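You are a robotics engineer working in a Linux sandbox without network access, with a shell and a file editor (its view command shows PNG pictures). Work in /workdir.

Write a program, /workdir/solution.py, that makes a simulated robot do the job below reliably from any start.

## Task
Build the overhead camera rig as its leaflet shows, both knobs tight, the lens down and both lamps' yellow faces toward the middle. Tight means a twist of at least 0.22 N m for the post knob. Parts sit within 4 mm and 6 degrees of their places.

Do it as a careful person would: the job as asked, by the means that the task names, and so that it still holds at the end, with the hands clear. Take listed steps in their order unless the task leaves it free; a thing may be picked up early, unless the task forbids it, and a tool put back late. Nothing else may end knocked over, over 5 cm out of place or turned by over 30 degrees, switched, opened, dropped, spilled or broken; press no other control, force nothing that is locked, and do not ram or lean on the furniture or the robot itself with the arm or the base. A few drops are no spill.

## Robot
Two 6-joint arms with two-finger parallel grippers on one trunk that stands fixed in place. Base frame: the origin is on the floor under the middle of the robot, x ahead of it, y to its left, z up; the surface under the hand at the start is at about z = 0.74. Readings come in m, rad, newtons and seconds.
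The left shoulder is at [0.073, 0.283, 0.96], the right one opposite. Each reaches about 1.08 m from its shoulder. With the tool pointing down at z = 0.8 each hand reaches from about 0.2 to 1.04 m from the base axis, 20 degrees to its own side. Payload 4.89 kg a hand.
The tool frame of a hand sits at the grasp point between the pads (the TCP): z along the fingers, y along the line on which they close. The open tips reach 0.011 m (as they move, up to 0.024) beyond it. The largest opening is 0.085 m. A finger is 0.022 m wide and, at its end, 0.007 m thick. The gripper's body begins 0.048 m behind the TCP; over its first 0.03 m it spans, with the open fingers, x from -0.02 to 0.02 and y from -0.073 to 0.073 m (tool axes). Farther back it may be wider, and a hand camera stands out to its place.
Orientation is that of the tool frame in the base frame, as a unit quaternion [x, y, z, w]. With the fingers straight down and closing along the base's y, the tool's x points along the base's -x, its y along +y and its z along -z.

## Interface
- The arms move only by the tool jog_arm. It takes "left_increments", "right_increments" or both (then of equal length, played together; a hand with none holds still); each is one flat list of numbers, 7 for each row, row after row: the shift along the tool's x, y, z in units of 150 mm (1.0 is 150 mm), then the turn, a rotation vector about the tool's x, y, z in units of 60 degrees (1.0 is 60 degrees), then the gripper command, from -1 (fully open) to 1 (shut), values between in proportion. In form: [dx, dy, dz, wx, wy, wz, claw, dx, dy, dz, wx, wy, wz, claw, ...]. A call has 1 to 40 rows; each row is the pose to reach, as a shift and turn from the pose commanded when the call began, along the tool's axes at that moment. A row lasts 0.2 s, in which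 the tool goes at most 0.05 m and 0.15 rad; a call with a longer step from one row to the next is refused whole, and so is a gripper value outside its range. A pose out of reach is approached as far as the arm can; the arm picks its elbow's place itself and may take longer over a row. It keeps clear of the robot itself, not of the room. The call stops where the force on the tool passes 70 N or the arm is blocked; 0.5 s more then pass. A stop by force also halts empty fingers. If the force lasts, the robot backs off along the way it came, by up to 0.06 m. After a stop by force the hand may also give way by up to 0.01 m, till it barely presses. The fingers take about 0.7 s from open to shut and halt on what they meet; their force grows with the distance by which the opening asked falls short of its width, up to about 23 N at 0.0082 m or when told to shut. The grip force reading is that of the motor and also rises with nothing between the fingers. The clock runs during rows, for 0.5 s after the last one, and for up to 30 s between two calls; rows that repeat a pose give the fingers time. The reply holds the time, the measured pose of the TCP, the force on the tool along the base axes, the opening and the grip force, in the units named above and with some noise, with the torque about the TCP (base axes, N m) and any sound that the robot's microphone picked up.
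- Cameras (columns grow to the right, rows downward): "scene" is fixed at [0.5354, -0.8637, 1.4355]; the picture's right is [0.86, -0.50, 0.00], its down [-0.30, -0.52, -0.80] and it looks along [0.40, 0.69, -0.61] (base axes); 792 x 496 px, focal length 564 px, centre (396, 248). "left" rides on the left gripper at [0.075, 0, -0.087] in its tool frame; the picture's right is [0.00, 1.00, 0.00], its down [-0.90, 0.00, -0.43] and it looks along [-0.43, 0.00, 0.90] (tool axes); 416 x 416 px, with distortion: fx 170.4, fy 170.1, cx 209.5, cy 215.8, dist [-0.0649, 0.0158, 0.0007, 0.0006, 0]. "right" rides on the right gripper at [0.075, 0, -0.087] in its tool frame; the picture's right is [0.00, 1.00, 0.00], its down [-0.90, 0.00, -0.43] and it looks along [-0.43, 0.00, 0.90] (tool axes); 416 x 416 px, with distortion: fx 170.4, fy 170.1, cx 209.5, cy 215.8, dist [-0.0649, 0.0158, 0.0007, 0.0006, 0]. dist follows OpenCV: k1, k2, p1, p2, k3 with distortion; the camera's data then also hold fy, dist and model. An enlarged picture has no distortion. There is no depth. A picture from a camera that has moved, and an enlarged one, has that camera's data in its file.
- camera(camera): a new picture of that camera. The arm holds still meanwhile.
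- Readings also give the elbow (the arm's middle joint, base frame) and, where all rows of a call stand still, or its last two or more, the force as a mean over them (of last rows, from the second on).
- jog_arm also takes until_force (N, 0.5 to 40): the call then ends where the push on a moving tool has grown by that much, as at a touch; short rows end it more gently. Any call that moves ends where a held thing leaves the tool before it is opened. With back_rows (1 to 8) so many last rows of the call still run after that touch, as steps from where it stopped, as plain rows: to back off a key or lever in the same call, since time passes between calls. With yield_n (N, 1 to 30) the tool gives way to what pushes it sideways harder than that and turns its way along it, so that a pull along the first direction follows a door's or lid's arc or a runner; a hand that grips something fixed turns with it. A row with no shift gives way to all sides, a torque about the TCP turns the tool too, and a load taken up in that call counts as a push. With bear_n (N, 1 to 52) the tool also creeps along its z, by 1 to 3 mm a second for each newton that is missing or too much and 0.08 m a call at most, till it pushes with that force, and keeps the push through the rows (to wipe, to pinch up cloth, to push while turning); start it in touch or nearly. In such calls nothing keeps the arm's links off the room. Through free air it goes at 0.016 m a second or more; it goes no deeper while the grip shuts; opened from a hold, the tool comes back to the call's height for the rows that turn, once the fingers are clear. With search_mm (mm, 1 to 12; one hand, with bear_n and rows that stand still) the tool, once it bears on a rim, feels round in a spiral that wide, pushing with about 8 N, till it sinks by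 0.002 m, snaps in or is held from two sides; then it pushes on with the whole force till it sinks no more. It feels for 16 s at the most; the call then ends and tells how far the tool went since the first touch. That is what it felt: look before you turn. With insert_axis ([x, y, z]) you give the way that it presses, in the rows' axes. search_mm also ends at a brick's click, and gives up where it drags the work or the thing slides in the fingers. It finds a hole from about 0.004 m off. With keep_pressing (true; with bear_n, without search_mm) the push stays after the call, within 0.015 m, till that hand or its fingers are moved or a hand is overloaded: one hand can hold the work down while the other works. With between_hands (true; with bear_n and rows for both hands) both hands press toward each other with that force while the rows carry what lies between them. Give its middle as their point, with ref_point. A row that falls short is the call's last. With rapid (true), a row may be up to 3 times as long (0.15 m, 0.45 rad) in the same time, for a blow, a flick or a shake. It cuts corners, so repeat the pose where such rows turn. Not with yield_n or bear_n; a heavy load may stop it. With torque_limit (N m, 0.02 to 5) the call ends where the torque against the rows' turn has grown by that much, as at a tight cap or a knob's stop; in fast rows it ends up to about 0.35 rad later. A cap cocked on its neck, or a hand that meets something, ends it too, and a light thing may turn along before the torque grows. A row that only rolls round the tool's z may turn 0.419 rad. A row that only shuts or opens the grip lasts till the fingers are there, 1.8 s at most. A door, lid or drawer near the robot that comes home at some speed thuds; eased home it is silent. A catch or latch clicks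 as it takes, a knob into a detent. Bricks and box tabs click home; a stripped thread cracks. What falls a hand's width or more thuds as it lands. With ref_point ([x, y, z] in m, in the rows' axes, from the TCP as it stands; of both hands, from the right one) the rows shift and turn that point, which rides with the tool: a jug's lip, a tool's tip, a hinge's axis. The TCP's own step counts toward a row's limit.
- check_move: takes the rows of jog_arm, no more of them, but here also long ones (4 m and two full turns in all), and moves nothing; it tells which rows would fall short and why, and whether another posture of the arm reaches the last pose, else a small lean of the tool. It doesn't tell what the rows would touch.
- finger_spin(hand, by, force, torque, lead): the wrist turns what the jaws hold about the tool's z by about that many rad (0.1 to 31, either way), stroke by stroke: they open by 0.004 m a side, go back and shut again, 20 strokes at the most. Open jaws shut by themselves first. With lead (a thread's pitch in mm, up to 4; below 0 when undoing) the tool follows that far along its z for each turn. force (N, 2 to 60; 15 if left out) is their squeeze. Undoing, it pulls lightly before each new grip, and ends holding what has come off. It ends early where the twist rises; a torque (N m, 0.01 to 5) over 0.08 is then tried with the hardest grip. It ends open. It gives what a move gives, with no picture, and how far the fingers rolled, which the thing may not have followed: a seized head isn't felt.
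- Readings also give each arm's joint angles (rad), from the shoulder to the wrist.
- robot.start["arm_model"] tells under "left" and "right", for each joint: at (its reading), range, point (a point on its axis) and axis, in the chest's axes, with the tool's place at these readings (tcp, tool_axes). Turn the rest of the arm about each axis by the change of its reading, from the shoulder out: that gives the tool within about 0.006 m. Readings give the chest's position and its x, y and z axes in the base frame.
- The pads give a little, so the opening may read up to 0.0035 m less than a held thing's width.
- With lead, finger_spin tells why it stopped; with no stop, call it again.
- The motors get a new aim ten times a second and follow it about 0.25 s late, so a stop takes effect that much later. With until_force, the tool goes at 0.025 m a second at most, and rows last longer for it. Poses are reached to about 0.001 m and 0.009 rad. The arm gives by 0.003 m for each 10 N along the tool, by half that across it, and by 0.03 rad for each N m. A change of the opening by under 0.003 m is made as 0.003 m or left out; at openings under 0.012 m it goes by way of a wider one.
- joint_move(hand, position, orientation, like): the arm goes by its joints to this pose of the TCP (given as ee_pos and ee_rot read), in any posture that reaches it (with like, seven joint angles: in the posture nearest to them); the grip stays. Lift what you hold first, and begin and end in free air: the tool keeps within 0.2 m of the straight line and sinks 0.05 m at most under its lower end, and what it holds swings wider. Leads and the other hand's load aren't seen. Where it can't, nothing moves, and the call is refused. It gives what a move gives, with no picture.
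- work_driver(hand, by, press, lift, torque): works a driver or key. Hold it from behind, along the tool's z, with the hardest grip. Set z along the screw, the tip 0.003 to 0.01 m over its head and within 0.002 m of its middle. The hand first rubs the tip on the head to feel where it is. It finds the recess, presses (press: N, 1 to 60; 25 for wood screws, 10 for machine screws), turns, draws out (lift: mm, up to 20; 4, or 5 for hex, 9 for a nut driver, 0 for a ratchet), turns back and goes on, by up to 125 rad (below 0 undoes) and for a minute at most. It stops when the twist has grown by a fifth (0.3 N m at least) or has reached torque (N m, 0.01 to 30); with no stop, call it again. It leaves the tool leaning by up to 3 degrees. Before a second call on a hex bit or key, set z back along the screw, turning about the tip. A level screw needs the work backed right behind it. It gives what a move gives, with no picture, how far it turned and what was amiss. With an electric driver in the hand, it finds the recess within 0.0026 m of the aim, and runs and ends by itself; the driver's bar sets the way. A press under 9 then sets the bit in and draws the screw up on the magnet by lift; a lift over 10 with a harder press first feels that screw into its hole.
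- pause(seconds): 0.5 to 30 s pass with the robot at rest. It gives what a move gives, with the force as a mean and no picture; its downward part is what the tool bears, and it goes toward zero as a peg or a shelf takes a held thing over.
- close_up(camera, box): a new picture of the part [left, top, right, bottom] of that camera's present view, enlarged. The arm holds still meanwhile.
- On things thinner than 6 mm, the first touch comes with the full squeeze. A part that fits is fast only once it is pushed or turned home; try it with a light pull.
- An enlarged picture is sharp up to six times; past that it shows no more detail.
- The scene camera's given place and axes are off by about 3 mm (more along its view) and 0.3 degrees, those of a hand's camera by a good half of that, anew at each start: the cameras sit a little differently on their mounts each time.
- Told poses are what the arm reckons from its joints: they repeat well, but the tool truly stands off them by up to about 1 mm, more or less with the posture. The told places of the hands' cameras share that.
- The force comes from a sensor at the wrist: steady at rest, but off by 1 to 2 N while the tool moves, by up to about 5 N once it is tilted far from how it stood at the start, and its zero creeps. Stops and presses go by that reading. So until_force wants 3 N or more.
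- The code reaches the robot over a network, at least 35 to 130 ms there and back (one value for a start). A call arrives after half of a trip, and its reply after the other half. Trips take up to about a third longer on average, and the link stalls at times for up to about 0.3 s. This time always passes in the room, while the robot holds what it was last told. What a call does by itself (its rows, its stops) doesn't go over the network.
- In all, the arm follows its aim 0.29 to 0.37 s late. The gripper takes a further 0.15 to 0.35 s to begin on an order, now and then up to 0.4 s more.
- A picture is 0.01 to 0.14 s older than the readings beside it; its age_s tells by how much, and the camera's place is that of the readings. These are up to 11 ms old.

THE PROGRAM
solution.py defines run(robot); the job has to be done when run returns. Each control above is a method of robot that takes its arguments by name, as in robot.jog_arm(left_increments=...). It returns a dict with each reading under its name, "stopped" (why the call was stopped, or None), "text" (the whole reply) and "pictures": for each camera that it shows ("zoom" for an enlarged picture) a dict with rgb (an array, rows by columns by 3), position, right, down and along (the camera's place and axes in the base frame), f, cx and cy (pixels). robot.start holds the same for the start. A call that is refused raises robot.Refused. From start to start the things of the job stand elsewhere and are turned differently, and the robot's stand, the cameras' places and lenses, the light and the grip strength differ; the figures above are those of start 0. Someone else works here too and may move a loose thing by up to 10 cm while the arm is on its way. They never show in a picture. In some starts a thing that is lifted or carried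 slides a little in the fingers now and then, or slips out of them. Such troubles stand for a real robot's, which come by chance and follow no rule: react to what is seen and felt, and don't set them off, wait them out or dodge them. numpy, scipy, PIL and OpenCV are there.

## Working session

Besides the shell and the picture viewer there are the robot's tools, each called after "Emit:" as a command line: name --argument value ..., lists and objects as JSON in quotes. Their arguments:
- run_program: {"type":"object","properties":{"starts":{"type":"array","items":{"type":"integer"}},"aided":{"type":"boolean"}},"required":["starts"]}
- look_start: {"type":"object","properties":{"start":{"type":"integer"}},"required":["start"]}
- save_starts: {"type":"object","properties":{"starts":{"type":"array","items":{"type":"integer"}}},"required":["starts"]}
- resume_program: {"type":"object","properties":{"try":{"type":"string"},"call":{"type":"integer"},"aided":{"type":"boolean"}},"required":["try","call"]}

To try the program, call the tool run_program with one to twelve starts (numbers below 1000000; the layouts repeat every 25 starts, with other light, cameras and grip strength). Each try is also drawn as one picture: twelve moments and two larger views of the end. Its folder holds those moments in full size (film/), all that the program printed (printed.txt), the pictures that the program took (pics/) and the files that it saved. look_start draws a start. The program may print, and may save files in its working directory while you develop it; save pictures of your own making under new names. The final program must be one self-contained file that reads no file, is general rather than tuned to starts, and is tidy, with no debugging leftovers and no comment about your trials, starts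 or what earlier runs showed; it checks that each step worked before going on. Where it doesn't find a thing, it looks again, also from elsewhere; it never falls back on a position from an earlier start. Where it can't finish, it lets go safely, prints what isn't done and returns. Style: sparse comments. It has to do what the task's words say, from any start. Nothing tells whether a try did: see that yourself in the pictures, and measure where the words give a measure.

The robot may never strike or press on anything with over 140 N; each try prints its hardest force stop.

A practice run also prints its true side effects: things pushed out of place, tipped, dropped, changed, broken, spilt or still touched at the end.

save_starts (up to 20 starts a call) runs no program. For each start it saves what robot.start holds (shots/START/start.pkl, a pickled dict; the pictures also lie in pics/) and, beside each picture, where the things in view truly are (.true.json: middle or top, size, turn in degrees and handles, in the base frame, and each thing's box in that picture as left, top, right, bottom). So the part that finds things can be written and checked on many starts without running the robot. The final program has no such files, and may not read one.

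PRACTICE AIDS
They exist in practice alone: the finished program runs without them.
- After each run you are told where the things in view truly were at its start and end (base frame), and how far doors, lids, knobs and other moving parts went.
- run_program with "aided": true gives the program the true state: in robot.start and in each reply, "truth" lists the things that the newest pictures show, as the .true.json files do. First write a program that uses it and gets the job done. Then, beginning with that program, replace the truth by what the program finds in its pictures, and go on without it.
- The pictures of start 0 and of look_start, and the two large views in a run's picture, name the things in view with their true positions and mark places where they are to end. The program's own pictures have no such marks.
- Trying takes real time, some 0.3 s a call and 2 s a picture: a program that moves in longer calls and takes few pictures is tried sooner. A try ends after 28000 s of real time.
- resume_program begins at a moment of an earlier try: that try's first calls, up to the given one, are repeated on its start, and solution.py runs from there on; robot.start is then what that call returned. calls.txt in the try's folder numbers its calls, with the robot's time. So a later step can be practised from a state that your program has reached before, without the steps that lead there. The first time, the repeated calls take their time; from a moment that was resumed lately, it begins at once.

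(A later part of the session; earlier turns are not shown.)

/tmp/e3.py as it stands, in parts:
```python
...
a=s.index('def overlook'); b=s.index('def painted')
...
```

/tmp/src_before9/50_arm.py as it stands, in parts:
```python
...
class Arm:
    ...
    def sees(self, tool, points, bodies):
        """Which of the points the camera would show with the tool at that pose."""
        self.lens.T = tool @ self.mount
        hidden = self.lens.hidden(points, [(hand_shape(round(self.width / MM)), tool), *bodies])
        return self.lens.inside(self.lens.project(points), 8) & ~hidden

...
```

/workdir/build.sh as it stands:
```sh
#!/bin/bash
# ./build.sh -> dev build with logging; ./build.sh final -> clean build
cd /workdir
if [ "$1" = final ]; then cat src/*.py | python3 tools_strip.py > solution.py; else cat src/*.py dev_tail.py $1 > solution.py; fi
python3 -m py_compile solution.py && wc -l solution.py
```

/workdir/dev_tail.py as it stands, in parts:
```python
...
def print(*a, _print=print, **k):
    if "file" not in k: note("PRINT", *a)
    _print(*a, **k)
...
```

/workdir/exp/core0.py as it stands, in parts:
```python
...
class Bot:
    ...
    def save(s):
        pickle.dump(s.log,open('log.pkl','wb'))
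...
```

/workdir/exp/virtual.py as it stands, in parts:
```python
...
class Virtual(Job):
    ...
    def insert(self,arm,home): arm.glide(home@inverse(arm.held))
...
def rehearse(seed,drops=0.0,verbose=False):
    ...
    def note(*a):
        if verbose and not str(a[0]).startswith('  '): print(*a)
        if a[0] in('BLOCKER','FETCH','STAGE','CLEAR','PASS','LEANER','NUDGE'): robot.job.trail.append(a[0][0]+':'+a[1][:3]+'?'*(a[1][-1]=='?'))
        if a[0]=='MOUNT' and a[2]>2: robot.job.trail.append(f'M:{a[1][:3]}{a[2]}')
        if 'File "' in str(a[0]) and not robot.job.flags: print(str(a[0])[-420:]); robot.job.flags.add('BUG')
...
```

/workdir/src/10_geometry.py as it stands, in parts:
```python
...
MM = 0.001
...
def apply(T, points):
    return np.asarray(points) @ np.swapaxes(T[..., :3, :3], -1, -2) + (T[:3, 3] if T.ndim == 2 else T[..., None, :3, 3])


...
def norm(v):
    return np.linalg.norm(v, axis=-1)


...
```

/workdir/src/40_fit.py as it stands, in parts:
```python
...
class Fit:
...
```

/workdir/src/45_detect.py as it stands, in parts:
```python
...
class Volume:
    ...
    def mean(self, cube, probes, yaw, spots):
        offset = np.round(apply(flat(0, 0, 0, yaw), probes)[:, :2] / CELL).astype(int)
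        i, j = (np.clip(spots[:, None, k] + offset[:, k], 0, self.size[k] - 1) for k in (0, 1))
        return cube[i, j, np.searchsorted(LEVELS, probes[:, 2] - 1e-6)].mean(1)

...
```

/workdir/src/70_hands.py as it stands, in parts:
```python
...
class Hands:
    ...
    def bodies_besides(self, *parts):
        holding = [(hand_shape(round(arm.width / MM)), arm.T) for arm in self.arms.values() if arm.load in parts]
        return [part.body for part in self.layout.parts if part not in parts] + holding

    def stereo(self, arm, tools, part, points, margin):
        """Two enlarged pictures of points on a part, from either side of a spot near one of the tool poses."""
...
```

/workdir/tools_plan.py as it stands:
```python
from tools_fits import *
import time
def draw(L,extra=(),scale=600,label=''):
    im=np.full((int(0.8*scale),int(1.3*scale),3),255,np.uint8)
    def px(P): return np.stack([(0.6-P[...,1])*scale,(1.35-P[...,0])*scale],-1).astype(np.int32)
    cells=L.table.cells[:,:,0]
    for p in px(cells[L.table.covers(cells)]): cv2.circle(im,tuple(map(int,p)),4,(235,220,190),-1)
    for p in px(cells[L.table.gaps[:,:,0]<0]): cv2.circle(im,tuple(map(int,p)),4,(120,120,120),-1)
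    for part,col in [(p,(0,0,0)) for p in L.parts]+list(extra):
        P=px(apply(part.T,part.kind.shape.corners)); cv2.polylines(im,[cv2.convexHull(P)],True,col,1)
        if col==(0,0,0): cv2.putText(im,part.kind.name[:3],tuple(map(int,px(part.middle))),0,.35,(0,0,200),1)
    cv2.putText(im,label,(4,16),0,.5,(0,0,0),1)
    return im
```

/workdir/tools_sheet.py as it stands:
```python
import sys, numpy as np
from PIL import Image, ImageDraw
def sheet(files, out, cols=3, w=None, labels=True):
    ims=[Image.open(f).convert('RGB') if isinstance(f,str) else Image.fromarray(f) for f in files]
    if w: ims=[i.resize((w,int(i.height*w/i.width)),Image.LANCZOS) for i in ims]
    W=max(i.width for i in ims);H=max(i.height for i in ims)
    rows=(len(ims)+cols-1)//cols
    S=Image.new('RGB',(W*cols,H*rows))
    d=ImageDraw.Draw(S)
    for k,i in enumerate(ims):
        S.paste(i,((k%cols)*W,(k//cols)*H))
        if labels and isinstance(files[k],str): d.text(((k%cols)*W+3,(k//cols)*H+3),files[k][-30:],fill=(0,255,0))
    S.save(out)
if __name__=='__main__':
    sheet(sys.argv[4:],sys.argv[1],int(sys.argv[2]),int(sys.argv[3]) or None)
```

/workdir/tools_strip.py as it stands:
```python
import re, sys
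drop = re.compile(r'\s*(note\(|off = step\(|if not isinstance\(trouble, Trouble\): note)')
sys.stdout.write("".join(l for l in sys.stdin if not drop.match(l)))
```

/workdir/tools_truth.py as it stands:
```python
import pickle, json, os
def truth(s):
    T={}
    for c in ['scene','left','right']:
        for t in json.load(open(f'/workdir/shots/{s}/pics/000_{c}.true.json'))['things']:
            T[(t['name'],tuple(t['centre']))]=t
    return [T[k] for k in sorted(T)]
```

```bash
cd /workdir && cat > exp/hidden.py <<'E'
"""virtual rehearsal that reports close views in which little of the place shows"""
import sys; sys.path.insert(0,'/workdir/exp')
from virtual import *
def measure_fixed(self,arm,part,tools,site,radius,doubt=False):
    points=apply(part.T,part.kind.shape.corners); points=points[norm(points-site)<radius]; points=points[::1+len(points)//40]
    self.stereo(arm,tools,part,points,8*MM)
    seen=arm.sees(arm.T,points,self.bodies_besides(part)).mean()
    if seen<0.25 or len(tools)==9: self.trail.append(f'V:{part.kind.name[:3]}{len(tools)}={seen:.2f}')
    return Fit(part.T,1 if seen>0.03 else 0,int(seen*300))
Virtual.measure_fixed=measure_fixed
for seed in range(*map(int,sys.argv[1].split(':'))): rehearse(seed)
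E
head -12 dev_common.py; (nohup python3 exp/hidden.py 100:125 > /tmp/h1.txt 2>&1 &) ; sleep 2; echo started
```

```text
import pickle, numpy as np, glob, sys
np.set_printoptions(precision=2,suppress=True,linewidth=200)
from tools_sheet import sheet
from tools_truth import truth
for _f in sorted(glob.glob('/workdir/src/*.py')): exec(compile(open(_f).read(),_f,'exec'))
NAMES={'rig base':'base','cross bar':'bar','video lamp':'lamp','diffuser hood':'hood','square post':'post','camera cradle':'cradle','pocket camera':'camera','microphone':'microphone','microphone windscreen':'windscreen','prop dish':'dish','post knob':'knob'}
def draw(view,bodies,scale=2,im=None):
    if im is None: im=cv2.resize((255*(view.rgb/255.)**0.7).astype(np.uint8),None,fx=scale,fy=scale,interpolation=cv2.INTER_CUBIC)
    for k,(shape,T) in enumerate(bodies):
        P,t=visible_edges(shape,T,view,bodies[:k]+bodies[k+1:])
        if len(P)==0: continue
        uv,n=project_edges(view,T,P,t);o,w=match_edges(view,uv,n,1.0)
started
```

Emit:
resume_program --try "048_start320" --call 500 --aided true

```text
start 320: the program ran to its end; ended at 1991 s after 518 calls; force stops 0; side effects: none; picture: runs/049_start320/film.png
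truly, at the start (base frame, m): rig base middle [0.839, -0.078, 0.76], turned -89.0 degrees; prop dish middle [0.837, -0.493, 0.756], turned -39.0 degrees; cross bar middle [0.707, -0.152, 0.754], turned -86.0 degrees; square post middle [0.876, 0.357, 0.75], turned -87.0 degrees; camera cradle middle [1.013, -0.15, 0.75], turned 53.0 degrees; pocket camera middle [0.838, -0.36, 0.766], turned 114.0 degrees; diffuser hood middle [0.963, 0.229, 0.756], turned 64.0 degrees; microphone middle [0.65, -0.355, 0.773], turned 89.0 degrees; video lamp middle [0.699, 0.136, 0.781], turned 175.0 degrees; microphone windscreen middle [0.964, -0.38, 0.761], turned 21.0 degrees; diffuser hood middle [0.881, 0.154, 0.756], turned 140.0 degrees; square post middle [0.812, 0.278, 0.75], turned -106.0 degrees; video lamp middle [0.652, 0.298, 0.781], turned -25.0 degrees; post knob middle [0.719, -0.371, 0.75], turned 59.0 degrees; post knob middle [0.995, -0.282, 0.75], turned -35.0 degrees; chili relish pot middle [0.677, 0.51, 0.758], turned -90.0 degrees
truly, at the end (base frame, m): rig base middle [0.831, -0.079, 0.76], turned -85.0 degrees; prop dish middle [0.851, -0.077, 0.768], turned -4.0 degrees; cross bar middle [0.85, -0.077, 0.936], turned -84.0 degrees; square post middle [0.865, -0.226, 0.848], turned -177.0 degrees; camera cradle middle [0.85, -0.077, 0.942], turned -85.0 degrees; pocket camera middle [0.85, -0.077, 0.944], turned -85.0 degrees; diffuser hood middle [0.805, -0.188, 0.82], turned 5.0 degrees; microphone middle [0.86, -0.176, 0.965], turned 90.0 degrees; video lamp middle [0.806, -0.187, 0.793], turned -175.0 degrees; microphone windscreen middle [0.86, -0.176, 0.993], turned 65.0 degrees; diffuser hood middle [0.785, 0.022, 0.82], turned -174.0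 degrees; square post middle [0.836, 0.072, 0.848], turned -87.0 degrees; video lamp middle [0.786, 0.022, 0.793], turned 5.0 degrees; post knob middle [0.865, -0.226, 0.942], turned 33.0 degrees; post knob middle [0.836, 0.072, 0.942], turned -42.0 degrees; artichoke fritter middle [0.677, 0.61, 0.758], turned -114.0 degrees
Trouble: the cradle has left the fingers
Trouble: the windscreen is not where it was
The rig is built.
```

```bash
cd /workdir && cp versions/solution_046.py solution.py; d=$(ls -d runs/049*); awk '/MOUNT bar/{f=1} f' $d/log.txt | cut -c1-170 | head -20; cut -c1-200 /tmp/h1.txt
```

```text
[503] MOUNT bar 0.47 -1 lean [0, 0] t 913.9
[510]   fixed post 0.0 0 [ 0.  0.  0. -0.  0.  0.] [3. 3. 3.]
[514]   fixed post 0.46 332 [-1.5  0.3 -0.4  5.5 -3.5 -8.6] [0.2 0.1 0.1]
[518]   fixed post 0.58 277 [-1.4 -1.2 -0.3  2.2  0.8 -1.7] [0.1 0.1 0.2]
[522]   loose bar [np.float64(0.69), np.float64(0.69)] [-1.8  0.3 -0.8 -0.   0.  -1.2]
[524]   last 0.8 316
[528]   grip right 0.05 0.05 [ 0.  -0.4 -0.2 -7.3 -4.8  1.4]
[530]   load  [np.float64(0.75), np.float64(0.76), np.float64(0.76)] [-0.  -0.  -0.  -0.1 -0.1  0.2] 0.05
[532]   load  [np.float64(0.75), np.float64(0.79), np.float64(0.79)] [-0.   0.  -0.  -0.  -0.3  0. ] 0.05
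[534]   load  [np.float64(0.72), np.float64(0.76), np.float64(0.76)] [-0.   0.  -0.  -0.  -0.3  0. ] 0.05
[537]   probe [0. 0.] [-0.5  0.2 26.8  1.8 -0.9  4.2] -> -0.5 True
[544]   fixed bar 0.78 639 [ 0.   0.4 -0.6  1.2  0.1  4.9] [0.1 0.2 0.3]
[544]   VERIFY bar 0.78 [ 0.   0.4 -0.6] 0.3
[544] MOUNT knob 0.28 1 lean [0, 0] t 981.7
[551]   fixed post 0.84 113 [-1.2 -0.1 -0.3  1.  -1.2 -1.9] [0.2 0.1 0.4]
[555]   loose knob [np.float64(0.5)] [-0.   1.5 -0.4  0.   0.   2.2]
[557]   last 0.59 134
[563]   grip left 0.0384 0.0384 [ 0.2  0.  -0.3  0.6 -0.6  1.7]
[565]   load SUNK [np.float64(0.27), np.float64(0.54), np.float64(0.57)] [ 0.3  0.3  0.5  0.6 11.4 -3.3] 0.0384
[567]   load  [np.float64(0.6), np.float64(0.6), np.float64(0.6)] [ 0.   0.   0.  -0.1  0.  -0.4] 0.0384
100 ok 61s B:bar F:pos F:kno
101 ok 60s B:bar F:pos F:kno
102 ok 73s B:bar B:kno F:pos
103 ok 56s F:pos F:knox2
104 ok 56s F:cra F:kno
105 ok 55s F:kno
106 ok 60s B:lam F:pos F:knox2
107 ok 54s F:knox2
108 ok 56s B:lam F:pos F:kno
109 ok 54s B:bar F:pos F:kno
110 ok 63s B:bar F:knox2
111 ok 58s B:bar F:pos F:kno V:pos4=0.00 V:pos9=1.00
112 ok 68s F:pos F:cra F:kno V:pos4=0.00 V:pos9=1.00
113 ok 49s F:knox2
114 ok 57s B:bar F:cra F:knox2
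115 ok 55s F:pos F:cra F:kno
116 ok 60s B:bar B:lam F:pos F:cra F:kno
117 ok 55s S:kno
118 ok 62s F:pos F:cra F:kno
```

```bash
cd /workdir; tail -7 /tmp/h1.txt | cut -c1-160; pgrep -af hidden.py; md5sum solution.py versions/solution_046.py; diff -r src versions/src_046 | cut -c1-170; ls -d runs/04[6-9]* runs/05* 2>/dev/null | cut -d_ -f1 | uniq -c
```

```text
118 ok 62s F:pos F:cra F:kno
119 ok 54s F:knox2
120 ok 53s F:kno
121 ok 56s B:bar B:lam F:pos F:kno
122 ok 66s F:pos F:kno
123 ok 86s B:bar B:cra F:pos F:kno
124 ok 62s B:bar B:lam F:pos F:kno
020d0334fef63a8d41fae5d6662bc4f6  solution.py
020d0334fef63a8d41fae5d6662bc4f6  versions/solution_046.py
diff -r src/70_hands.py versions/src_046/70_hands.py
36,42d35
< def leaning_to(site, side):
<     """Tool poses at a site that point away from the shoulder."""
<     out = site - shoulder(side)
<     return [pose(rot(np.arctan2(out[1], out[0]) * Z) @ rot(-pitch * DEG * Y) @ DOWN @ rot(roll * DEG * Z), site)
<             for pitch in (20, 40, 55) for roll in (0, 90, -90)]
< 
< 
diff -r src/80_job.py versions/src_046/80_job.py
226,227d225
<             if fit.score < 0.25 or fit.count < 30:
<                 fit = self.measure_fixed(arm, part, leaning_to(site, arm.side), site, radius)
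     10 runs/046
      1 runs/047
     10 runs/048
      1 runs/049
```

```bash
cd /workdir && cp -r src versions/src_050 && ./build.sh final && cp solution.py versions/solution_050.py && md5sum solution.py && grep -c "note(\|pickle\|truth\|open(" solution.py; diff solution.py versions/solution_046.py | wc -l
```

```text
2671 solution.py
d8777699fad57139b4dd7a1273939058  solution.py
0
11
```

Emit:
run_program --starts '[139,140,141,142,143,144,145,146,147,149]'

```text
start 139: the program ran to its end; ended at 1873 s after 822 calls; force stops 0; side effects: none; picture: runs/050_start139/film.png
truly, at the start (base frame, m): rig base middle [0.957, -0.114, 0.76], turned 177.0 degrees; prop dish middle [0.891, -0.3, 0.756], turned -110.0 degrees; cross bar middle [0.707, -0.025, 0.754], turned -90.0 degrees; square post middle [0.835, 0.386, 0.75], turned -75.0 degrees; camera cradle middle [0.782, -0.327, 0.75], turned -82.0 degrees; pocket camera middle [0.682, -0.268, 0.766], turned -89.0 degrees; diffuser hood middle [0.82, 0.172, 0.756], turned -101.0 degrees; microphone middle [0.616, -0.29, 0.773], turned 168.0 degrees; video lamp middle [0.934, 0.205, 0.781], turned 169.0 degrees; microphone windscreen middle [0.665, -0.455, 0.761], turned 28.0 degrees; diffuser hood middle [0.8, 0.044, 0.756], turned 169.0 degrees; square post middle [0.775, 0.296, 0.75], turned -100.0 degrees; video lamp middle [0.747, 0.223, 0.781], turned -94.0 degrees; post knob middle [0.885, -0.411, 0.75], turned -175.0 degrees; post knob middle [0.679, -0.364, 0.75], turned 103.0 degrees; chili relish pot middle [0.677, 0.56, 0.758], turned -90.0 degrees
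truly, at the end (base frame, m): rig base middle [0.87, -0.041, 0.76], turned 97.0 degrees; prop dish middle [0.85, -0.044, 0.768], turned -89.0 degrees; cross bar middle [0.85, -0.044, 0.936], turned 97.0 degrees; square post middle [0.832, 0.105, 0.848], turned -85.0 degrees; camera cradle middle [0.85, -0.044, 0.942], turned -83.0 degrees; pocket camera middle [0.85, -0.044, 0.944], turned 97.0 degrees; diffuser hood middle [0.916, -0.142, 0.82], turned -173.0 degrees; microphone middle [0.838, 0.055, 0.965], turned -163.0 degrees; video lamp middle [0.917, -0.141, 0.793], turned -173.0 degrees; microphone windscreen middle [0.838, 0.055, 0.993], turned 63.0 degrees; diffuser hood middle [0.892, 0.066, 0.82], turned -174.0 degrees; square post middle [0.868, -0.193, 0.848], turned -86.0 degrees; video lamp middle [0.892, 0.067, 0.793], turned 6.0 degrees; post knob middle [0.832, 0.105, 0.942], turned -153.0 degrees; post knob middle [0.868, -0.193, 0.942], turned 136.0 degrees; chili relish pot middle [0.677, 0.56, 0.758], turned -90.0 degrees
Trouble: the base is not where it was
The rig is built.

start 140: the program ran to its end; ended at 1522 s after 669 calls; force stops 0; side effects: none; picture: runs/050_start140/film.png
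truly, at the start (base frame, m): rig base middle [0.839, -0.091, 0.76], turned -92.0 degrees; prop dish middle [1.015, -0.137, 0.756], turned -32.0 degrees; cross bar middle [0.704, 0.007, 0.754], turned -83.0 degrees; square post middle [0.769, 0.336, 0.75], turned -90.0 degrees; camera cradle middle [0.666, -0.254, 0.75], turned -72.0 degrees; pocket camera middle [0.964, -0.353, 0.766], turned -96.0 degrees; diffuser hood middle [0.862, 0.163, 0.756], turned -17.0 degrees; microphone middle [1.062, -0.394, 0.773], turned -112.0 degrees; video lamp middle [0.783, 0.154, 0.781], turned 77.0 degrees; microphone windscreen middle [0.651, -0.406, 0.761], turned -112.0 degrees; diffuser hood middle [0.643, 0.244, 0.756], turned 91.0 degrees; square post middle [0.812, 0.281, 0.75], turned -85.0 degrees; video lamp middle [0.894, 0.231, 0.781], turned -5.0 degrees; post knob middle [0.822, -0.406, 0.75], turned 90.0 degrees; post knob middle [0.818, -0.488, 0.75], turned 77.0 degrees; chili relish pot middle [0.677, 0.51, 0.758], turned -90.0 degrees
truly, at the end (base frame, m): rig base middle [0.83, -0.072, 0.76], turned -85.0 degrees; prop dish middle [0.85, -0.07, 0.768], turned 33.0 degrees; cross bar middle [0.85, -0.07, 0.936], turned -84.0 degrees; square post middle [0.836, 0.079, 0.848], turned -87.0 degrees; camera cradle middle [0.85, -0.07, 0.942], turned 96.0 degrees; pocket camera middle [0.851, -0.069, 0.944], turned -84.0 degrees; diffuser hood middle [0.785, 0.028, 0.82], turned 5.0 degrees; microphone middle [0.86, -0.169, 0.965], turned -106.0 degrees; video lamp middle [0.805, -0.18, 0.793], turned -174.0 degrees; microphone windscreen middle [0.86, -0.17, 0.993], turned -94.0 degrees; diffuser hood middle [0.805, -0.18, 0.82], turned 6.0 degrees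; square post middle [0.864, -0.22, 0.848], turned -177.0 degrees; video lamp middle [0.785, 0.029, 0.793], turned 5.0 degrees; post knob middle [0.864, -0.22, 0.942], turned 98.0 degrees; artichoke fritter middle [0.677, 0.61, 0.758], turned -114.0 degrees; chili relish pot middle [0.677, 0.51, 0.758], turned -90.0 degrees
The rig is built.

start 141: the program ran to its end; ended at 1501 s after 661 calls; force stops 0; side effects: none; picture: runs/050_start141/film.png
truly, at the start (base frame, m): rig base middle [0.871, -0.028, 0.76], turned -90.0 degrees; prop dish middle [0.939, -0.31, 0.756], turned -16.0 degrees; cross bar middle [0.741, -0.006, 0.754], turned -90.0 degrees; square post middle [0.926, 0.423, 0.75], turned -114.0 degrees; camera cradle middle [0.716, -0.427, 0.75], turned -113.0 degrees; pocket camera middle [0.787, -0.286, 0.766], turned 141.0 degrees; diffuser hood middle [0.753, 0.254, 0.756], turned 160.0 degrees; microphone middle [0.673, -0.152, 0.773], turned 149.0 degrees; video lamp middle [0.735, 0.431, 0.781], turned -58.0 degrees; microphone windscreen middle [0.944, -0.459, 0.761], turned 121.0 degrees; diffuser hood middle [0.843, 0.23, 0.756], turned -163.0 degrees; square post middle [0.798, 0.326, 0.75], turned -89.0 degrees; video lamp middle [0.951, 0.332, 0.781], turned -143.0 degrees; post knob middle [1.015, -0.166, 0.75], turned 41.0 degrees; post knob middle [0.872, -0.422, 0.75], turned 171.0 degrees; chili relish pot middle [0.727, 0.56, 0.758], turned -90.0 degrees
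truly, at the end (base frame, m): rig base middle [0.822, -0.029, 0.76], turned -90.0 degrees; prop dish middle [0.842, -0.029, 0.768], turned 14.0 degrees; cross bar middle [0.842, -0.03, 0.936], turned -90.0 degrees; square post middle [0.842, -0.179, 0.848], turned -92.0 degrees; camera cradle middle [0.842, -0.031, 0.942], turned -90.0 degrees; pocket camera middle [0.841, -0.03, 0.944], turned -90.0 degrees; diffuser hood middle [0.787, -0.134, 0.82], turned 180.0 degrees; microphone middle [0.843, -0.13, 0.965], turned 150.0 degrees; video lamp middle [0.787, 0.076, 0.793], turned 0.0 degrees; microphone windscreen middle [0.843, -0.131, 0.993], turned 153.0 degrees; diffuser hood middle [0.787, 0.076, 0.82], turned 180.0 degrees; square post middle [0.842, 0.121, 0.848], turned -92.0 degrees; video lamp middle [0.786, -0.133, 0.793], turned 179.0 degrees; post knob middle [0.842, 0.121, 0.942], turned 97.0 degrees; post knob middle [0.842, -0.179, 0.942], turned 170.0 degrees; chili relish pot middle [0.727, 0.56, 0.758], turned -90.0 degrees
The rig is built.

start 142: the program ran to its end; ended at 1512 s after 646 calls; force stops 0; side effects: none; picture: runs/050_start142/film.png
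truly, at the start (base frame, m): rig base middle [0.846, -0.026, 0.76], turned -88.0 degrees; prop dish middle [1.05, -0.308, 0.756], turned -19.0 degrees; cross bar middle [0.719, -0.062, 0.754], turned -90.0 degrees; square post middle [0.73, 0.384, 0.75], turned -101.0 degrees; camera cradle middle [1.006, -0.084, 0.75], turned 81.0 degrees; pocket camera middle [0.645, -0.321, 0.766], turned -111.0 degrees; diffuser hood middle [0.885, 0.37, 0.756], turned 46.0 degrees; microphone middle [0.909, -0.277, 0.773], turned 80.0 degrees; video lamp middle [0.723, 0.212, 0.781], turned -25.0 degrees; microphone windscreen middle [0.631, -0.053, 0.761], turned -118.0 degrees; diffuser hood middle [0.886, 0.221, 0.756], turned 19.0 degrees; square post middle [0.801, 0.3, 0.75], turned -83.0 degrees; video lamp middle [0.98, 0.202, 0.781], turned 109.0 degrees; post knob middle [0.824, -0.259, 0.75], turned -81.0 degrees; post knob middle [0.744, -0.371, 0.75], turned -74.0 degrees; chili relish pot middle [0.677, 0.56, 0.758], turned -90.0 degrees
truly, at the end (base frame, m): rig base middle [0.822, -0.029, 0.76], turned -90.0 degrees; prop dish middle [0.843, -0.028, 0.768], turned 71.0 degrees; cross bar middle [0.843, -0.029, 0.936], turned -90.0 degrees; square post middle [0.841, -0.179, 0.848], turned -93.0 degrees; camera cradle middle [0.843, -0.029, 0.942], turned 90.0 degrees; pocket camera middle [0.843, -0.029, 0.944], turned -90.0 degrees; diffuser hood middle [0.787, 0.075, 0.82], turned 0.0 degrees; microphone middle [0.842, -0.129, 0.965], turned 94.0 degrees; video lamp middle [0.787, 0.075, 0.793], turned 0.0 degrees; microphone windscreen middle [0.842, -0.128, 0.993], turned -118.0 degrees; diffuser hood middle [0.787, -0.134, 0.82], turned 0.0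 degrees; square post middle [0.843, 0.12, 0.848], turned -92.0 degrees; video lamp middle [0.787, -0.134, 0.793], turned 180.0 degrees; post knob middle [0.843, 0.12, 0.942], turned -50.0 degrees; post knob middle [0.841, -0.179, 0.942], turned -45.0 degrees; chili relish pot middle [0.677, 0.56, 0.758], turned -90.0 degrees
The rig is built.

start 143: the program ran to its end; ended at 1555 s after 667 calls; force stops 0; side effects: none; picture: runs/050_start143/film.png
truly, at the start (base frame, m): rig base middle [0.859, -0.167, 0.76], turned -97.0 degrees; prop dish middle [0.82, -0.442, 0.756], turned 173.0 degrees; cross bar middle [0.715, -0.193, 0.754], turned -92.0 degrees; square post middle [0.76, 0.27, 0.75], turned -75.0 degrees; camera cradle middle [0.733, -0.559, 0.75], turned -7.0 degrees; pocket camera middle [0.694, -0.44, 0.766], turned 64.0 degrees; diffuser hood middle [0.829, 0.053, 0.756], turned -23.0 degrees; microphone middle [0.685, -0.643, 0.773], turned -15.0 degrees; video lamp middle [0.875, 0.176, 0.781], turned 97.0 degrees; microphone windscreen middle [0.633, -0.23, 0.761], turned 133.0 degrees; diffuser hood middle [0.682, 0.06, 0.756], turned 82.0 degrees; square post middle [0.845, 0.107, 0.75], turned -90.0 degrees; video lamp middle [0.643, -0.16, 0.781], turned -47.0 degrees; post knob middle [0.916, -0.451, 0.75], turned -177.0 degrees; post knob middle [1.009, -0.275, 0.75], turned 156.0 degrees; chili relish pot middle [0.677, 0.41, 0.758], turned -90.0 degrees
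truly, at the end (base frame, m): rig base middle [0.771, -0.161, 0.76], turned -96.0 degrees; prop dish middle [0.792, -0.163, 0.768], turned -163.0 degrees; cross bar middle [0.791, -0.163, 0.936], turned -95.0 degrees; square post middle [0.806, -0.014, 0.848], turned -98.0 degrees; camera cradle middle [0.792, -0.163, 0.942], turned 85.0 degrees; pocket camera middle [0.792, -0.162, 0.944], turned -95.0 degrees; diffuser hood middle [0.746, -0.054, 0.82], turned -6.0 degrees; microphone middle [0.782, -0.262, 0.965], turned 10.0 degrees; video lamp middle [0.746, -0.054, 0.793], turned -6.0 degrees; microphone windscreen middle [0.782, -0.262, 0.993], turned 128.0 degrees; diffuser hood middle [0.726, -0.262, 0.82], turned -5.0 degrees; square post middle [0.776, -0.312, 0.848], turned -98.0 degrees; video lamp middle [0.726, -0.262, 0.793], turned 175.0 degrees; post knob middle [0.776, -0.312, 0.942], turned 159.0 degrees; post knob middle [0.806, -0.014, 0.942], turned 89.0 degrees; artichoke fritter middle [0.677, 0.58, 0.758], turned -73.0 degrees
The rig is built.

start 144: the program ran to its end; ended at 2048 s after 943 calls; force stops 0; side effects: none; picture: runs/050_start144/film.png
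truly, at the start (base frame, m): rig base middle [0.854, -0.075, 0.76], turned -87.0 degrees; prop dish middle [1.104, -0.243, 0.756], turned 66.0 degrees; cross bar middle [0.72, -0.083, 0.754], turned -87.0 degrees; square post middle [0.822, 0.34, 0.75], turned -99.0 degrees; camera cradle middle [0.787, -0.35, 0.75], turned -90.0 degrees; pocket camera middle [0.668, -0.344, 0.766], turned 15.0 degrees; diffuser hood middle [0.818, 0.412, 0.756], turned 167.0 degrees; microphone middle [0.8, -0.48, 0.773], turned -46.0 degrees; video lamp middle [0.641, 0.002, 0.781], turned 112.0 degrees; microphone windscreen middle [0.959, -0.422, 0.761], turned -42.0 degrees; diffuser hood middle [0.735, 0.141, 0.756], turned 95.0 degrees; square post middle [0.8, 0.238, 0.75], turned -76.0 degrees; video lamp middle [0.664, 0.19, 0.781], turned -128.0 degrees; post knob middle [0.737, -0.478, 0.75], turned -139.0 degrees; post knob middle [0.953, -0.299, 0.75], turned -150.0 degrees; chili relish pot middle [0.677, 0.51, 0.758], turned -90.0 degrees
truly, at the end (base frame, m): rig base middle [0.822, -0.079, 0.76], turned -84.0 degrees; prop dish middle [0.843, -0.077, 0.768], turned 40.0 degrees; cross bar middle [0.842, -0.077, 0.936], turned -84.0 degrees; square post middle [0.857, -0.226, 0.848], turned -86.0 degrees; camera cradle middle [0.842, -0.077, 0.942], turned 97.0 degrees; pocket camera middle [0.842, -0.077, 0.944], turned -83.0 degrees; diffuser hood middle [0.777, 0.021, 0.82], turned -174.0 degrees; microphone middle [0.853, -0.177, 0.965], turned -24.0 degrees; video lamp middle [0.776, 0.021, 0.793], turned 6.0 degrees; microphone windscreen middle [0.853, -0.177, 0.993], turned -20.0 degrees; diffuser hood middle [0.799, -0.187, 0.82], turned 6.0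 degrees; square post middle [0.827, 0.072, 0.848], turned -86.0 degrees; video lamp middle [0.799, -0.187, 0.793], turned -174.0 degrees; post knob middle [0.857, -0.226, 0.942], turned 178.0 degrees; post knob middle [0.827, 0.072, 0.942], turned -115.0 degrees; artichoke fritter middle [0.677, 0.61, 0.758], turned -114.0 degrees
Trouble: the post has left the fingers
Trouble: the post has left the fingers
Trouble: the cradle does not show in the fingers
The rig is built.

start 145: the program ran to its end; ended at 1730 s after 781 calls; force stops 0; side effects: none; picture: runs/050_start145/film.png
truly, at the start (base frame, m): rig base middle [0.839, -0.078, 0.76], turned -89.0 degrees; prop dish middle [0.837, -0.493, 0.756], turned -39.0 degrees; cross bar middle [0.707, -0.152, 0.754], turned -86.0 degrees; square post middle [0.876, 0.357, 0.75], turned -87.0 degrees; camera cradle middle [1.013, -0.15, 0.75], turned 53.0 degrees; pocket camera middle [0.838, -0.36, 0.766], turned 114.0 degrees; diffuser hood middle [0.963, 0.229, 0.756], turned 64.0 degrees; microphone middle [0.65, -0.355, 0.773], turned 89.0 degrees; video lamp middle [0.699, 0.136, 0.781], turned 175.0 degrees; microphone windscreen middle [0.964, -0.38, 0.761], turned 21.0 degrees; diffuser hood middle [0.881, 0.154, 0.756], turned 140.0 degrees; square post middle [0.812, 0.278, 0.75], turned -106.0 degrees; video lamp middle [0.652, 0.298, 0.781], turned -25.0 degrees; post knob middle [0.719, -0.371, 0.75], turned 59.0 degrees; post knob middle [0.995, -0.282, 0.75], turned -35.0 degrees; chili relish pot middle [0.677, 0.51, 0.758], turned -90.0 degrees
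truly, at the end (base frame, m): rig base middle [0.829, -0.08, 0.76], turned -84.0 degrees; prop dish middle [0.849, -0.078, 0.768], turned -4.0 degrees; cross bar middle [0.85, -0.078, 0.936], turned -84.0 degrees; square post middle [0.864, -0.227, 0.848], turned -177.0 degrees; camera cradle middle [0.85, -0.077, 0.942], turned 95.0 degrees; pocket camera middle [0.85, -0.077, 0.944], turned -85.0 degrees; diffuser hood middle [0.804, -0.188, 0.82], turned 6.0 degrees; microphone middle [0.859, -0.177, 0.965], turned 95.0 degrees; video lamp middle [0.805, -0.188, 0.793], turned -174.0 degrees; microphone windscreen middle [0.859, -0.177, 0.993], turned 24.0 degrees; diffuser hood middle [0.784, 0.02, 0.82], turned -175.0 degrees; square post middle [0.835, 0.071, 0.848], turned -87.0 degrees; video lamp middle [0.784, 0.021, 0.793], turned 5.0 degrees; post knob middle [0.864, -0.227, 0.942], turned 34.0 degrees; post knob middle [0.835, 0.071, 0.942], turned -42.0 degrees; artichoke fritter middle [0.677, 0.61, 0.758], turned -114.0 degrees
Trouble: the knob has left the fingers
The rig is built.

start 146: the program ran to its end; ended at 1621 s after 717 calls; force stops 0; side effects: none; picture: runs/050_start146/film.png
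truly, at the start (base frame, m): rig base middle [0.859, -0.046, 0.76], turned -93.0 degrees; prop dish middle [1.049, -0.143, 0.756], turned -35.0 degrees; cross bar middle [0.716, -0.083, 0.754], turned -92.0 degrees; square post middle [0.758, 0.326, 0.75], turned -93.0 degrees; camera cradle middle [0.83, -0.33, 0.75], turned -72.0 degrees; pocket camera middle [0.685, -0.311, 0.766], turned -11.0 degrees; diffuser hood middle [0.874, 0.384, 0.756], turned 176.0 degrees; microphone middle [1.065, -0.398, 0.773], turned 132.0 degrees; video lamp middle [0.685, 0.131, 0.781], turned -53.0 degrees; microphone windscreen middle [0.919, -0.491, 0.761], turned -26.0 degrees; diffuser hood middle [0.799, 0.192, 0.756], turned 11.0 degrees; square post middle [0.812, 0.272, 0.75], turned -88.0 degrees; video lamp middle [0.704, 0.224, 0.781], turned -9.0 degrees; post knob middle [0.951, -0.314, 0.75], turned -148.0 degrees; post knob middle [0.67, -0.492, 0.75], turned -63.0 degrees; chili relish pot middle [0.677, 0.51, 0.758], turned -90.0 degrees
truly, at the end (base frame, m): rig base middle [0.822, -0.041, 0.76], turned -90.0 degrees; prop dish middle [0.843, -0.04, 0.768], turned -5.0 degrees; cross bar middle [0.841, -0.042, 0.936], turned -90.0 degrees; square post middle [0.841, -0.191, 0.848], turned -93.0 degrees; camera cradle middle [0.842, -0.042, 0.942], turned 90.0 degrees; pocket camera middle [0.842, -0.041, 0.944], turned -90.0 degrees; diffuser hood middle [0.787, 0.064, 0.82], turned 180.0 degrees; microphone middle [0.841, -0.142, 0.965], turned 148.0 degrees; video lamp middle [0.786, -0.145, 0.793], turned 180.0 degrees; microphone windscreen middle [0.841, -0.141, 0.993], turned 6.0 degrees; diffuser hood middle [0.786, -0.146, 0.82], turned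 0.0 degrees; square post middle [0.843, 0.109, 0.848], turned -93.0 degrees; video lamp middle [0.788, 0.064, 0.793], turned 0.0 degrees; post knob middle [0.843, 0.109, 0.942], turned 171.0 degrees; post knob middle [0.841, -0.191, 0.942], turned -53.0 degrees; artichoke fritter middle [0.677, 0.61, 0.758], turned -114.0 degrees
Trouble: the post has left the fingers
The rig is built.

start 147: the program ran to its end; ended at 1417 s after 606 calls; force stops 0; side effects: none; picture: runs/050_start147/film.png
truly, at the start (base frame, m): rig base middle [0.822, -0.153, 0.76], turned -91.0 degrees; prop dish middle [1.03, -0.212, 0.756], turned 179.0 degrees; cross bar middle [0.697, -0.097, 0.754], turned -90.0 degrees; square post middle [0.755, 0.316, 0.75], turned -113.0 degrees; camera cradle middle [0.925, -0.449, 0.75], turned -10.0 degrees; pocket camera middle [0.714, -0.411, 0.766], turned -103.0 degrees; diffuser hood middle [0.929, 0.079, 0.756], turned -24.0 degrees; microphone middle [0.722, -0.507, 0.773], turned -117.0 degrees; video lamp middle [0.945, 0.221, 0.781], turned -35.0 degrees; microphone windscreen middle [0.811, -0.521, 0.761], turned 106.0 degrees; diffuser hood middle [0.963, -0.042, 0.756], turned -115.0 degrees; square post middle [0.785, 0.175, 0.75], turned -81.0 degrees; video lamp middle [0.639, 0.133, 0.781], turned -150.0 degrees; post knob middle [0.623, -0.561, 0.75], turned 151.0 degrees; post knob middle [0.634, -0.428, 0.75], turned -63.0 degrees; chili relish pot middle [0.677, 0.46, 0.758], turned -90.0 degrees
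truly, at the end (base frame, m): rig base middle [0.829, -0.073, 0.76], turned -84.0 degrees; prop dish middle [0.85, -0.071, 0.768], turned -117.0 degrees; cross bar middle [0.849, -0.07, 0.936], turned -84.0 degrees; square post middle [0.863, -0.22, 0.848], turned -177.0 degrees; camera cradle middle [0.849, -0.071, 0.942], turned 96.0 degrees; pocket camera middle [0.849, -0.071, 0.944], turned -84.0 degrees; diffuser hood middle [0.783, 0.027, 0.82], turned 6.0 degrees; microphone middle [0.859, -0.17, 0.965], turned -97.0 degrees; video lamp middle [0.783, 0.028, 0.793], turned 6.0 degrees; microphone windscreen middle [0.859, -0.17, 0.993], turned 127.0 degrees; diffuser hood middle [0.804, -0.18, 0.82], turned -174.0 degrees; square post middle [0.833, 0.078, 0.848], turned -86.0 degrees; video lamp middle [0.804, -0.181, 0.793], turned -174.0 degrees; post knob middle [0.833, 0.078, 0.942], turned 176.0 degrees; post knob middle [0.863, -0.22, 0.942], turned -112.0 degrees; artichoke fritter middle [0.677, 0.63, 0.758], turned -73.0 degrees
The rig is built.

start 149: the program ran to its end; ended at 1456 s after 632 calls; force stops 0; side effects: none; picture: runs/050_start149/film.png
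truly, at the start (base frame, m): rig base middle [0.856, -0.036, 0.76], turned -97.0 degrees; prop dish middle [1.009, -0.283, 0.756], turned 94.0 degrees; cross bar middle [0.704, -0.101, 0.754], turned -91.0 degrees; square post middle [0.742, 0.351, 0.75], turned -87.0 degrees; camera cradle middle [0.872, -0.367, 0.75], turned 172.0 degrees; pocket camera middle [0.726, -0.47, 0.766], turned 97.0 degrees; diffuser hood middle [0.826, 0.204, 0.756], turned -141.0 degrees; microphone middle [0.646, -0.187, 0.773], turned 103.0 degrees; video lamp middle [0.925, 0.174, 0.781], turned 0.0 degrees; microphone windscreen middle [0.68, -0.346, 0.761], turned -65.0 degrees; diffuser hood middle [0.719, 0.18, 0.756], turned 65.0 degrees; square post middle [0.798, 0.287, 0.75], turned -86.0 degrees; video lamp middle [0.855, 0.425, 0.781], turned -90.0 degrees; post knob middle [1.036, -0.113, 0.75], turned -27.0 degrees; post knob middle [1.006, -0.378, 0.75], turned 146.0 degrees; chili relish pot middle [0.677, 0.51, 0.758], turned -90.0 degrees
truly, at the end (base frame, m): rig base middle [0.832, -0.038, 0.76], turned -90.0 degrees; prop dish middle [0.852, -0.038, 0.768], turned 154.0 degrees; cross bar middle [0.852, -0.038, 0.936], turned -90.0 degrees; square post middle [0.851, -0.188, 0.848], turned -93.0 degrees; camera cradle middle [0.853, -0.037, 0.942], turned -90.0 degrees; pocket camera middle [0.853, -0.038, 0.944], turned -90.0 degrees; diffuser hood middle [0.797, 0.066, 0.82], turned 180.0 degrees; microphone middle [0.851, -0.139, 0.965], turned 103.0 degrees; video lamp middle [0.797, 0.067, 0.793], turned 0.0 degrees; microphone windscreen middle [0.852, -0.139, 0.993], turned -51.0 degrees; diffuser hood middle [0.795, -0.142, 0.82], turned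 0.0 degrees; square post middle [0.852, 0.112, 0.848], turned -92.0 degrees; video lamp middle [0.796, -0.143, 0.793], turned 180.0 degrees; post knob middle [0.851, -0.188, 0.942], turned 26.0 degrees; post knob middle [0.852, 0.112, 0.942], turned 98.0 degrees; artichoke fritter middle [0.677, 0.61, 0.758], turned -114.0 degrees
The rig is built.
```

```bash
cd /workdir; md5sum solution.py
```

```text
d8777699fad57139b4dd7a1273939058  solution.py
```

View /workdir/runs/050_start140/film.png

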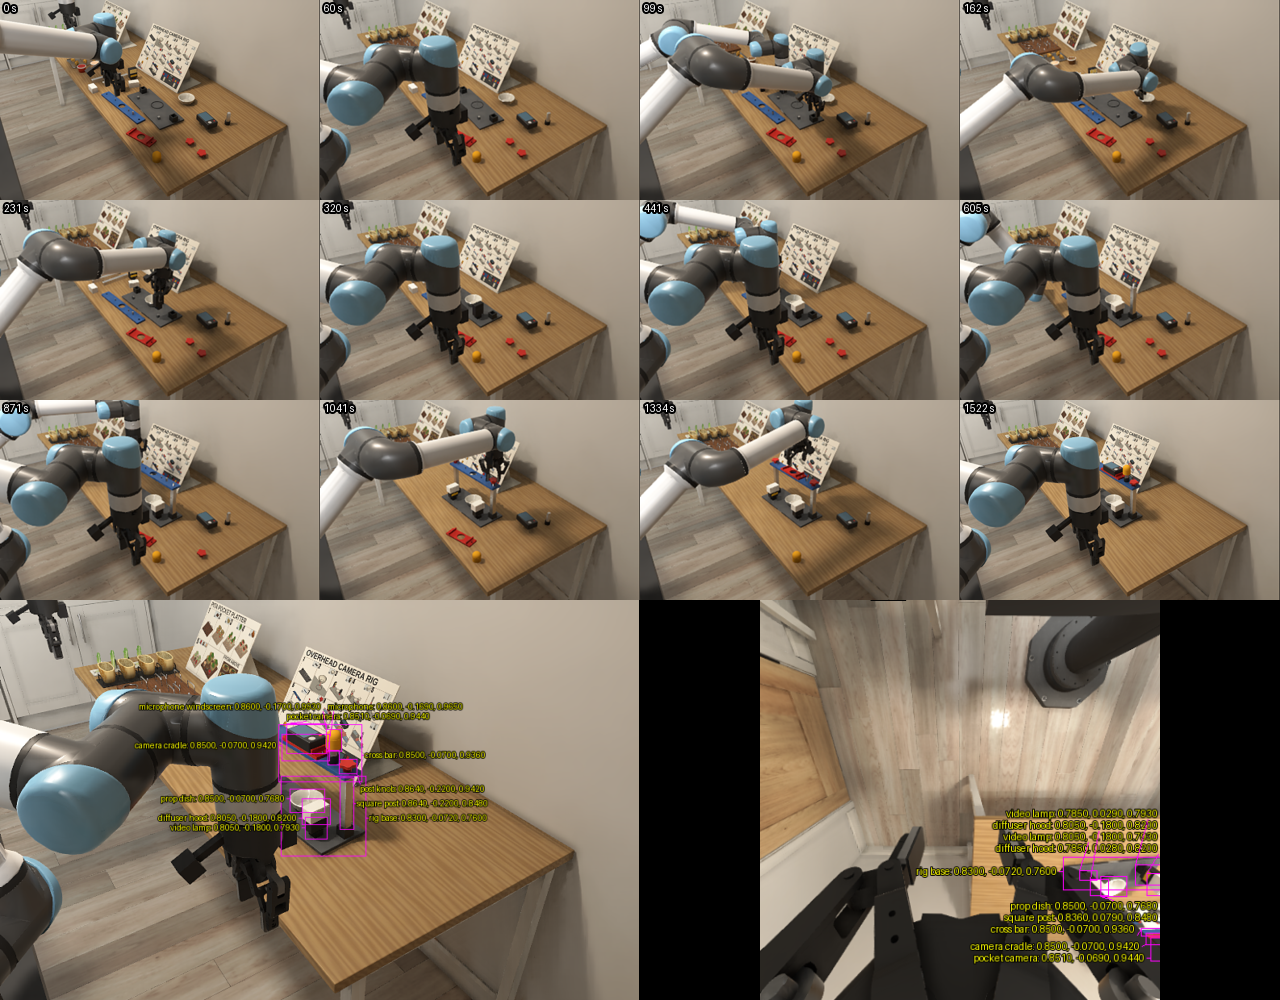

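```bash
cd /workdir && for d in runs/050_*; do echo $d $(grep -c finger_spin $d/calls.txt) spins; done; tail -1 runs/050_start140/calls.txt; cmp runs/050_start140/solution.py solution.py && echo same file
```

```text
runs/050_start139 6 spins
runs/050_start140 6 spins
runs/050_start141 6 spins
runs/050_start142 6 spins
runs/050_start143 6 spins
runs/050_start144 6 spins
runs/050_start145 6 spins
runs/050_start146 6 spins
runs/050_start147 6 spins
runs/050_start149 6 spins
669 1521.9 s jog_arm
same file
```

```bash
cd /workdir && python3 - <<'E'
from PIL import Image
import glob
f=glob.glob('/workdir/runs/050_start140/film/10_*')[0]
im=Image.open(f).convert('RGB'); w,h=im.size; print(w,h)
im.crop((int(w*.36),int(h*.2),int(w*.64),int(h*.68))).resize((900,964),Image.LANCZOS).save('/tmp/a.png')
E
grep finger_spin runs/050_start140/calls.txt; md5sum solution.py versions/solution_050.py
```

```text
640 400
455 871.0 s finger_spin
457 935.5 s finger_spin
459 987.6 s finger_spin
518 1145.9 s finger_spin
520 1202.7 s finger_spin
522 1265.0 s finger_spin
d8777699fad57139b4dd7a1273939058  solution.py
d8777699fad57139b4dd7a1273939058  versions/solution_050.py
```

View /tmp/a.png

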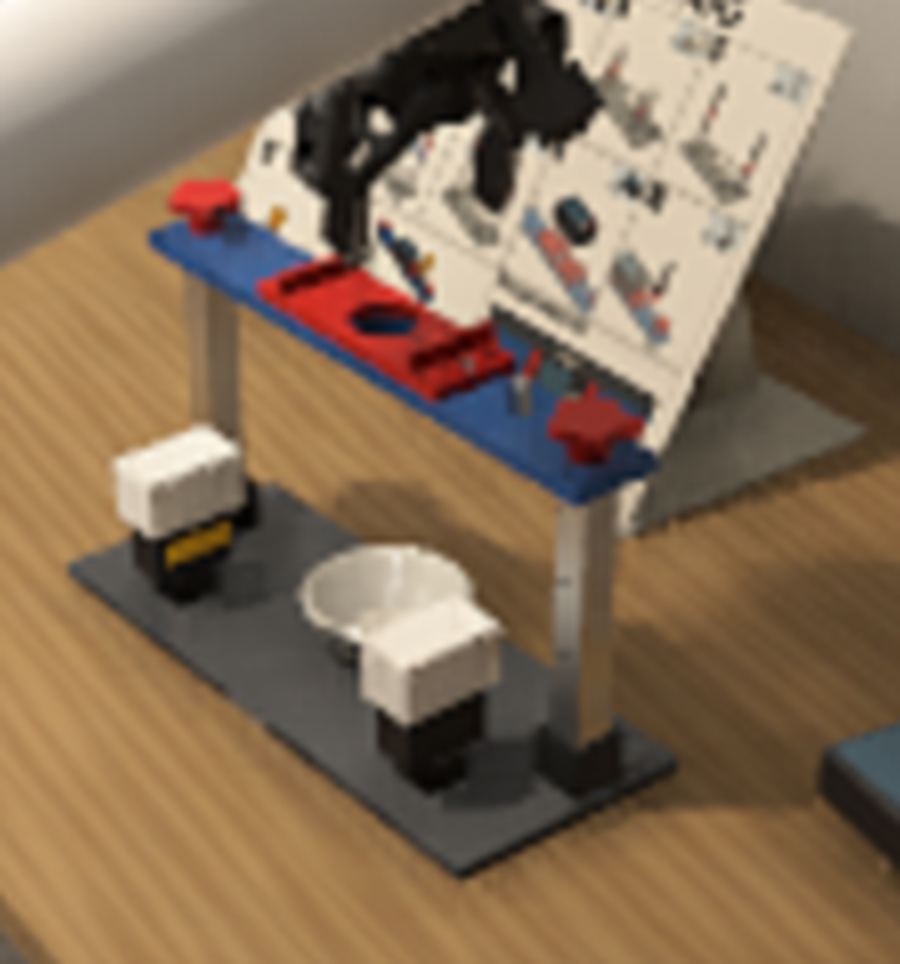

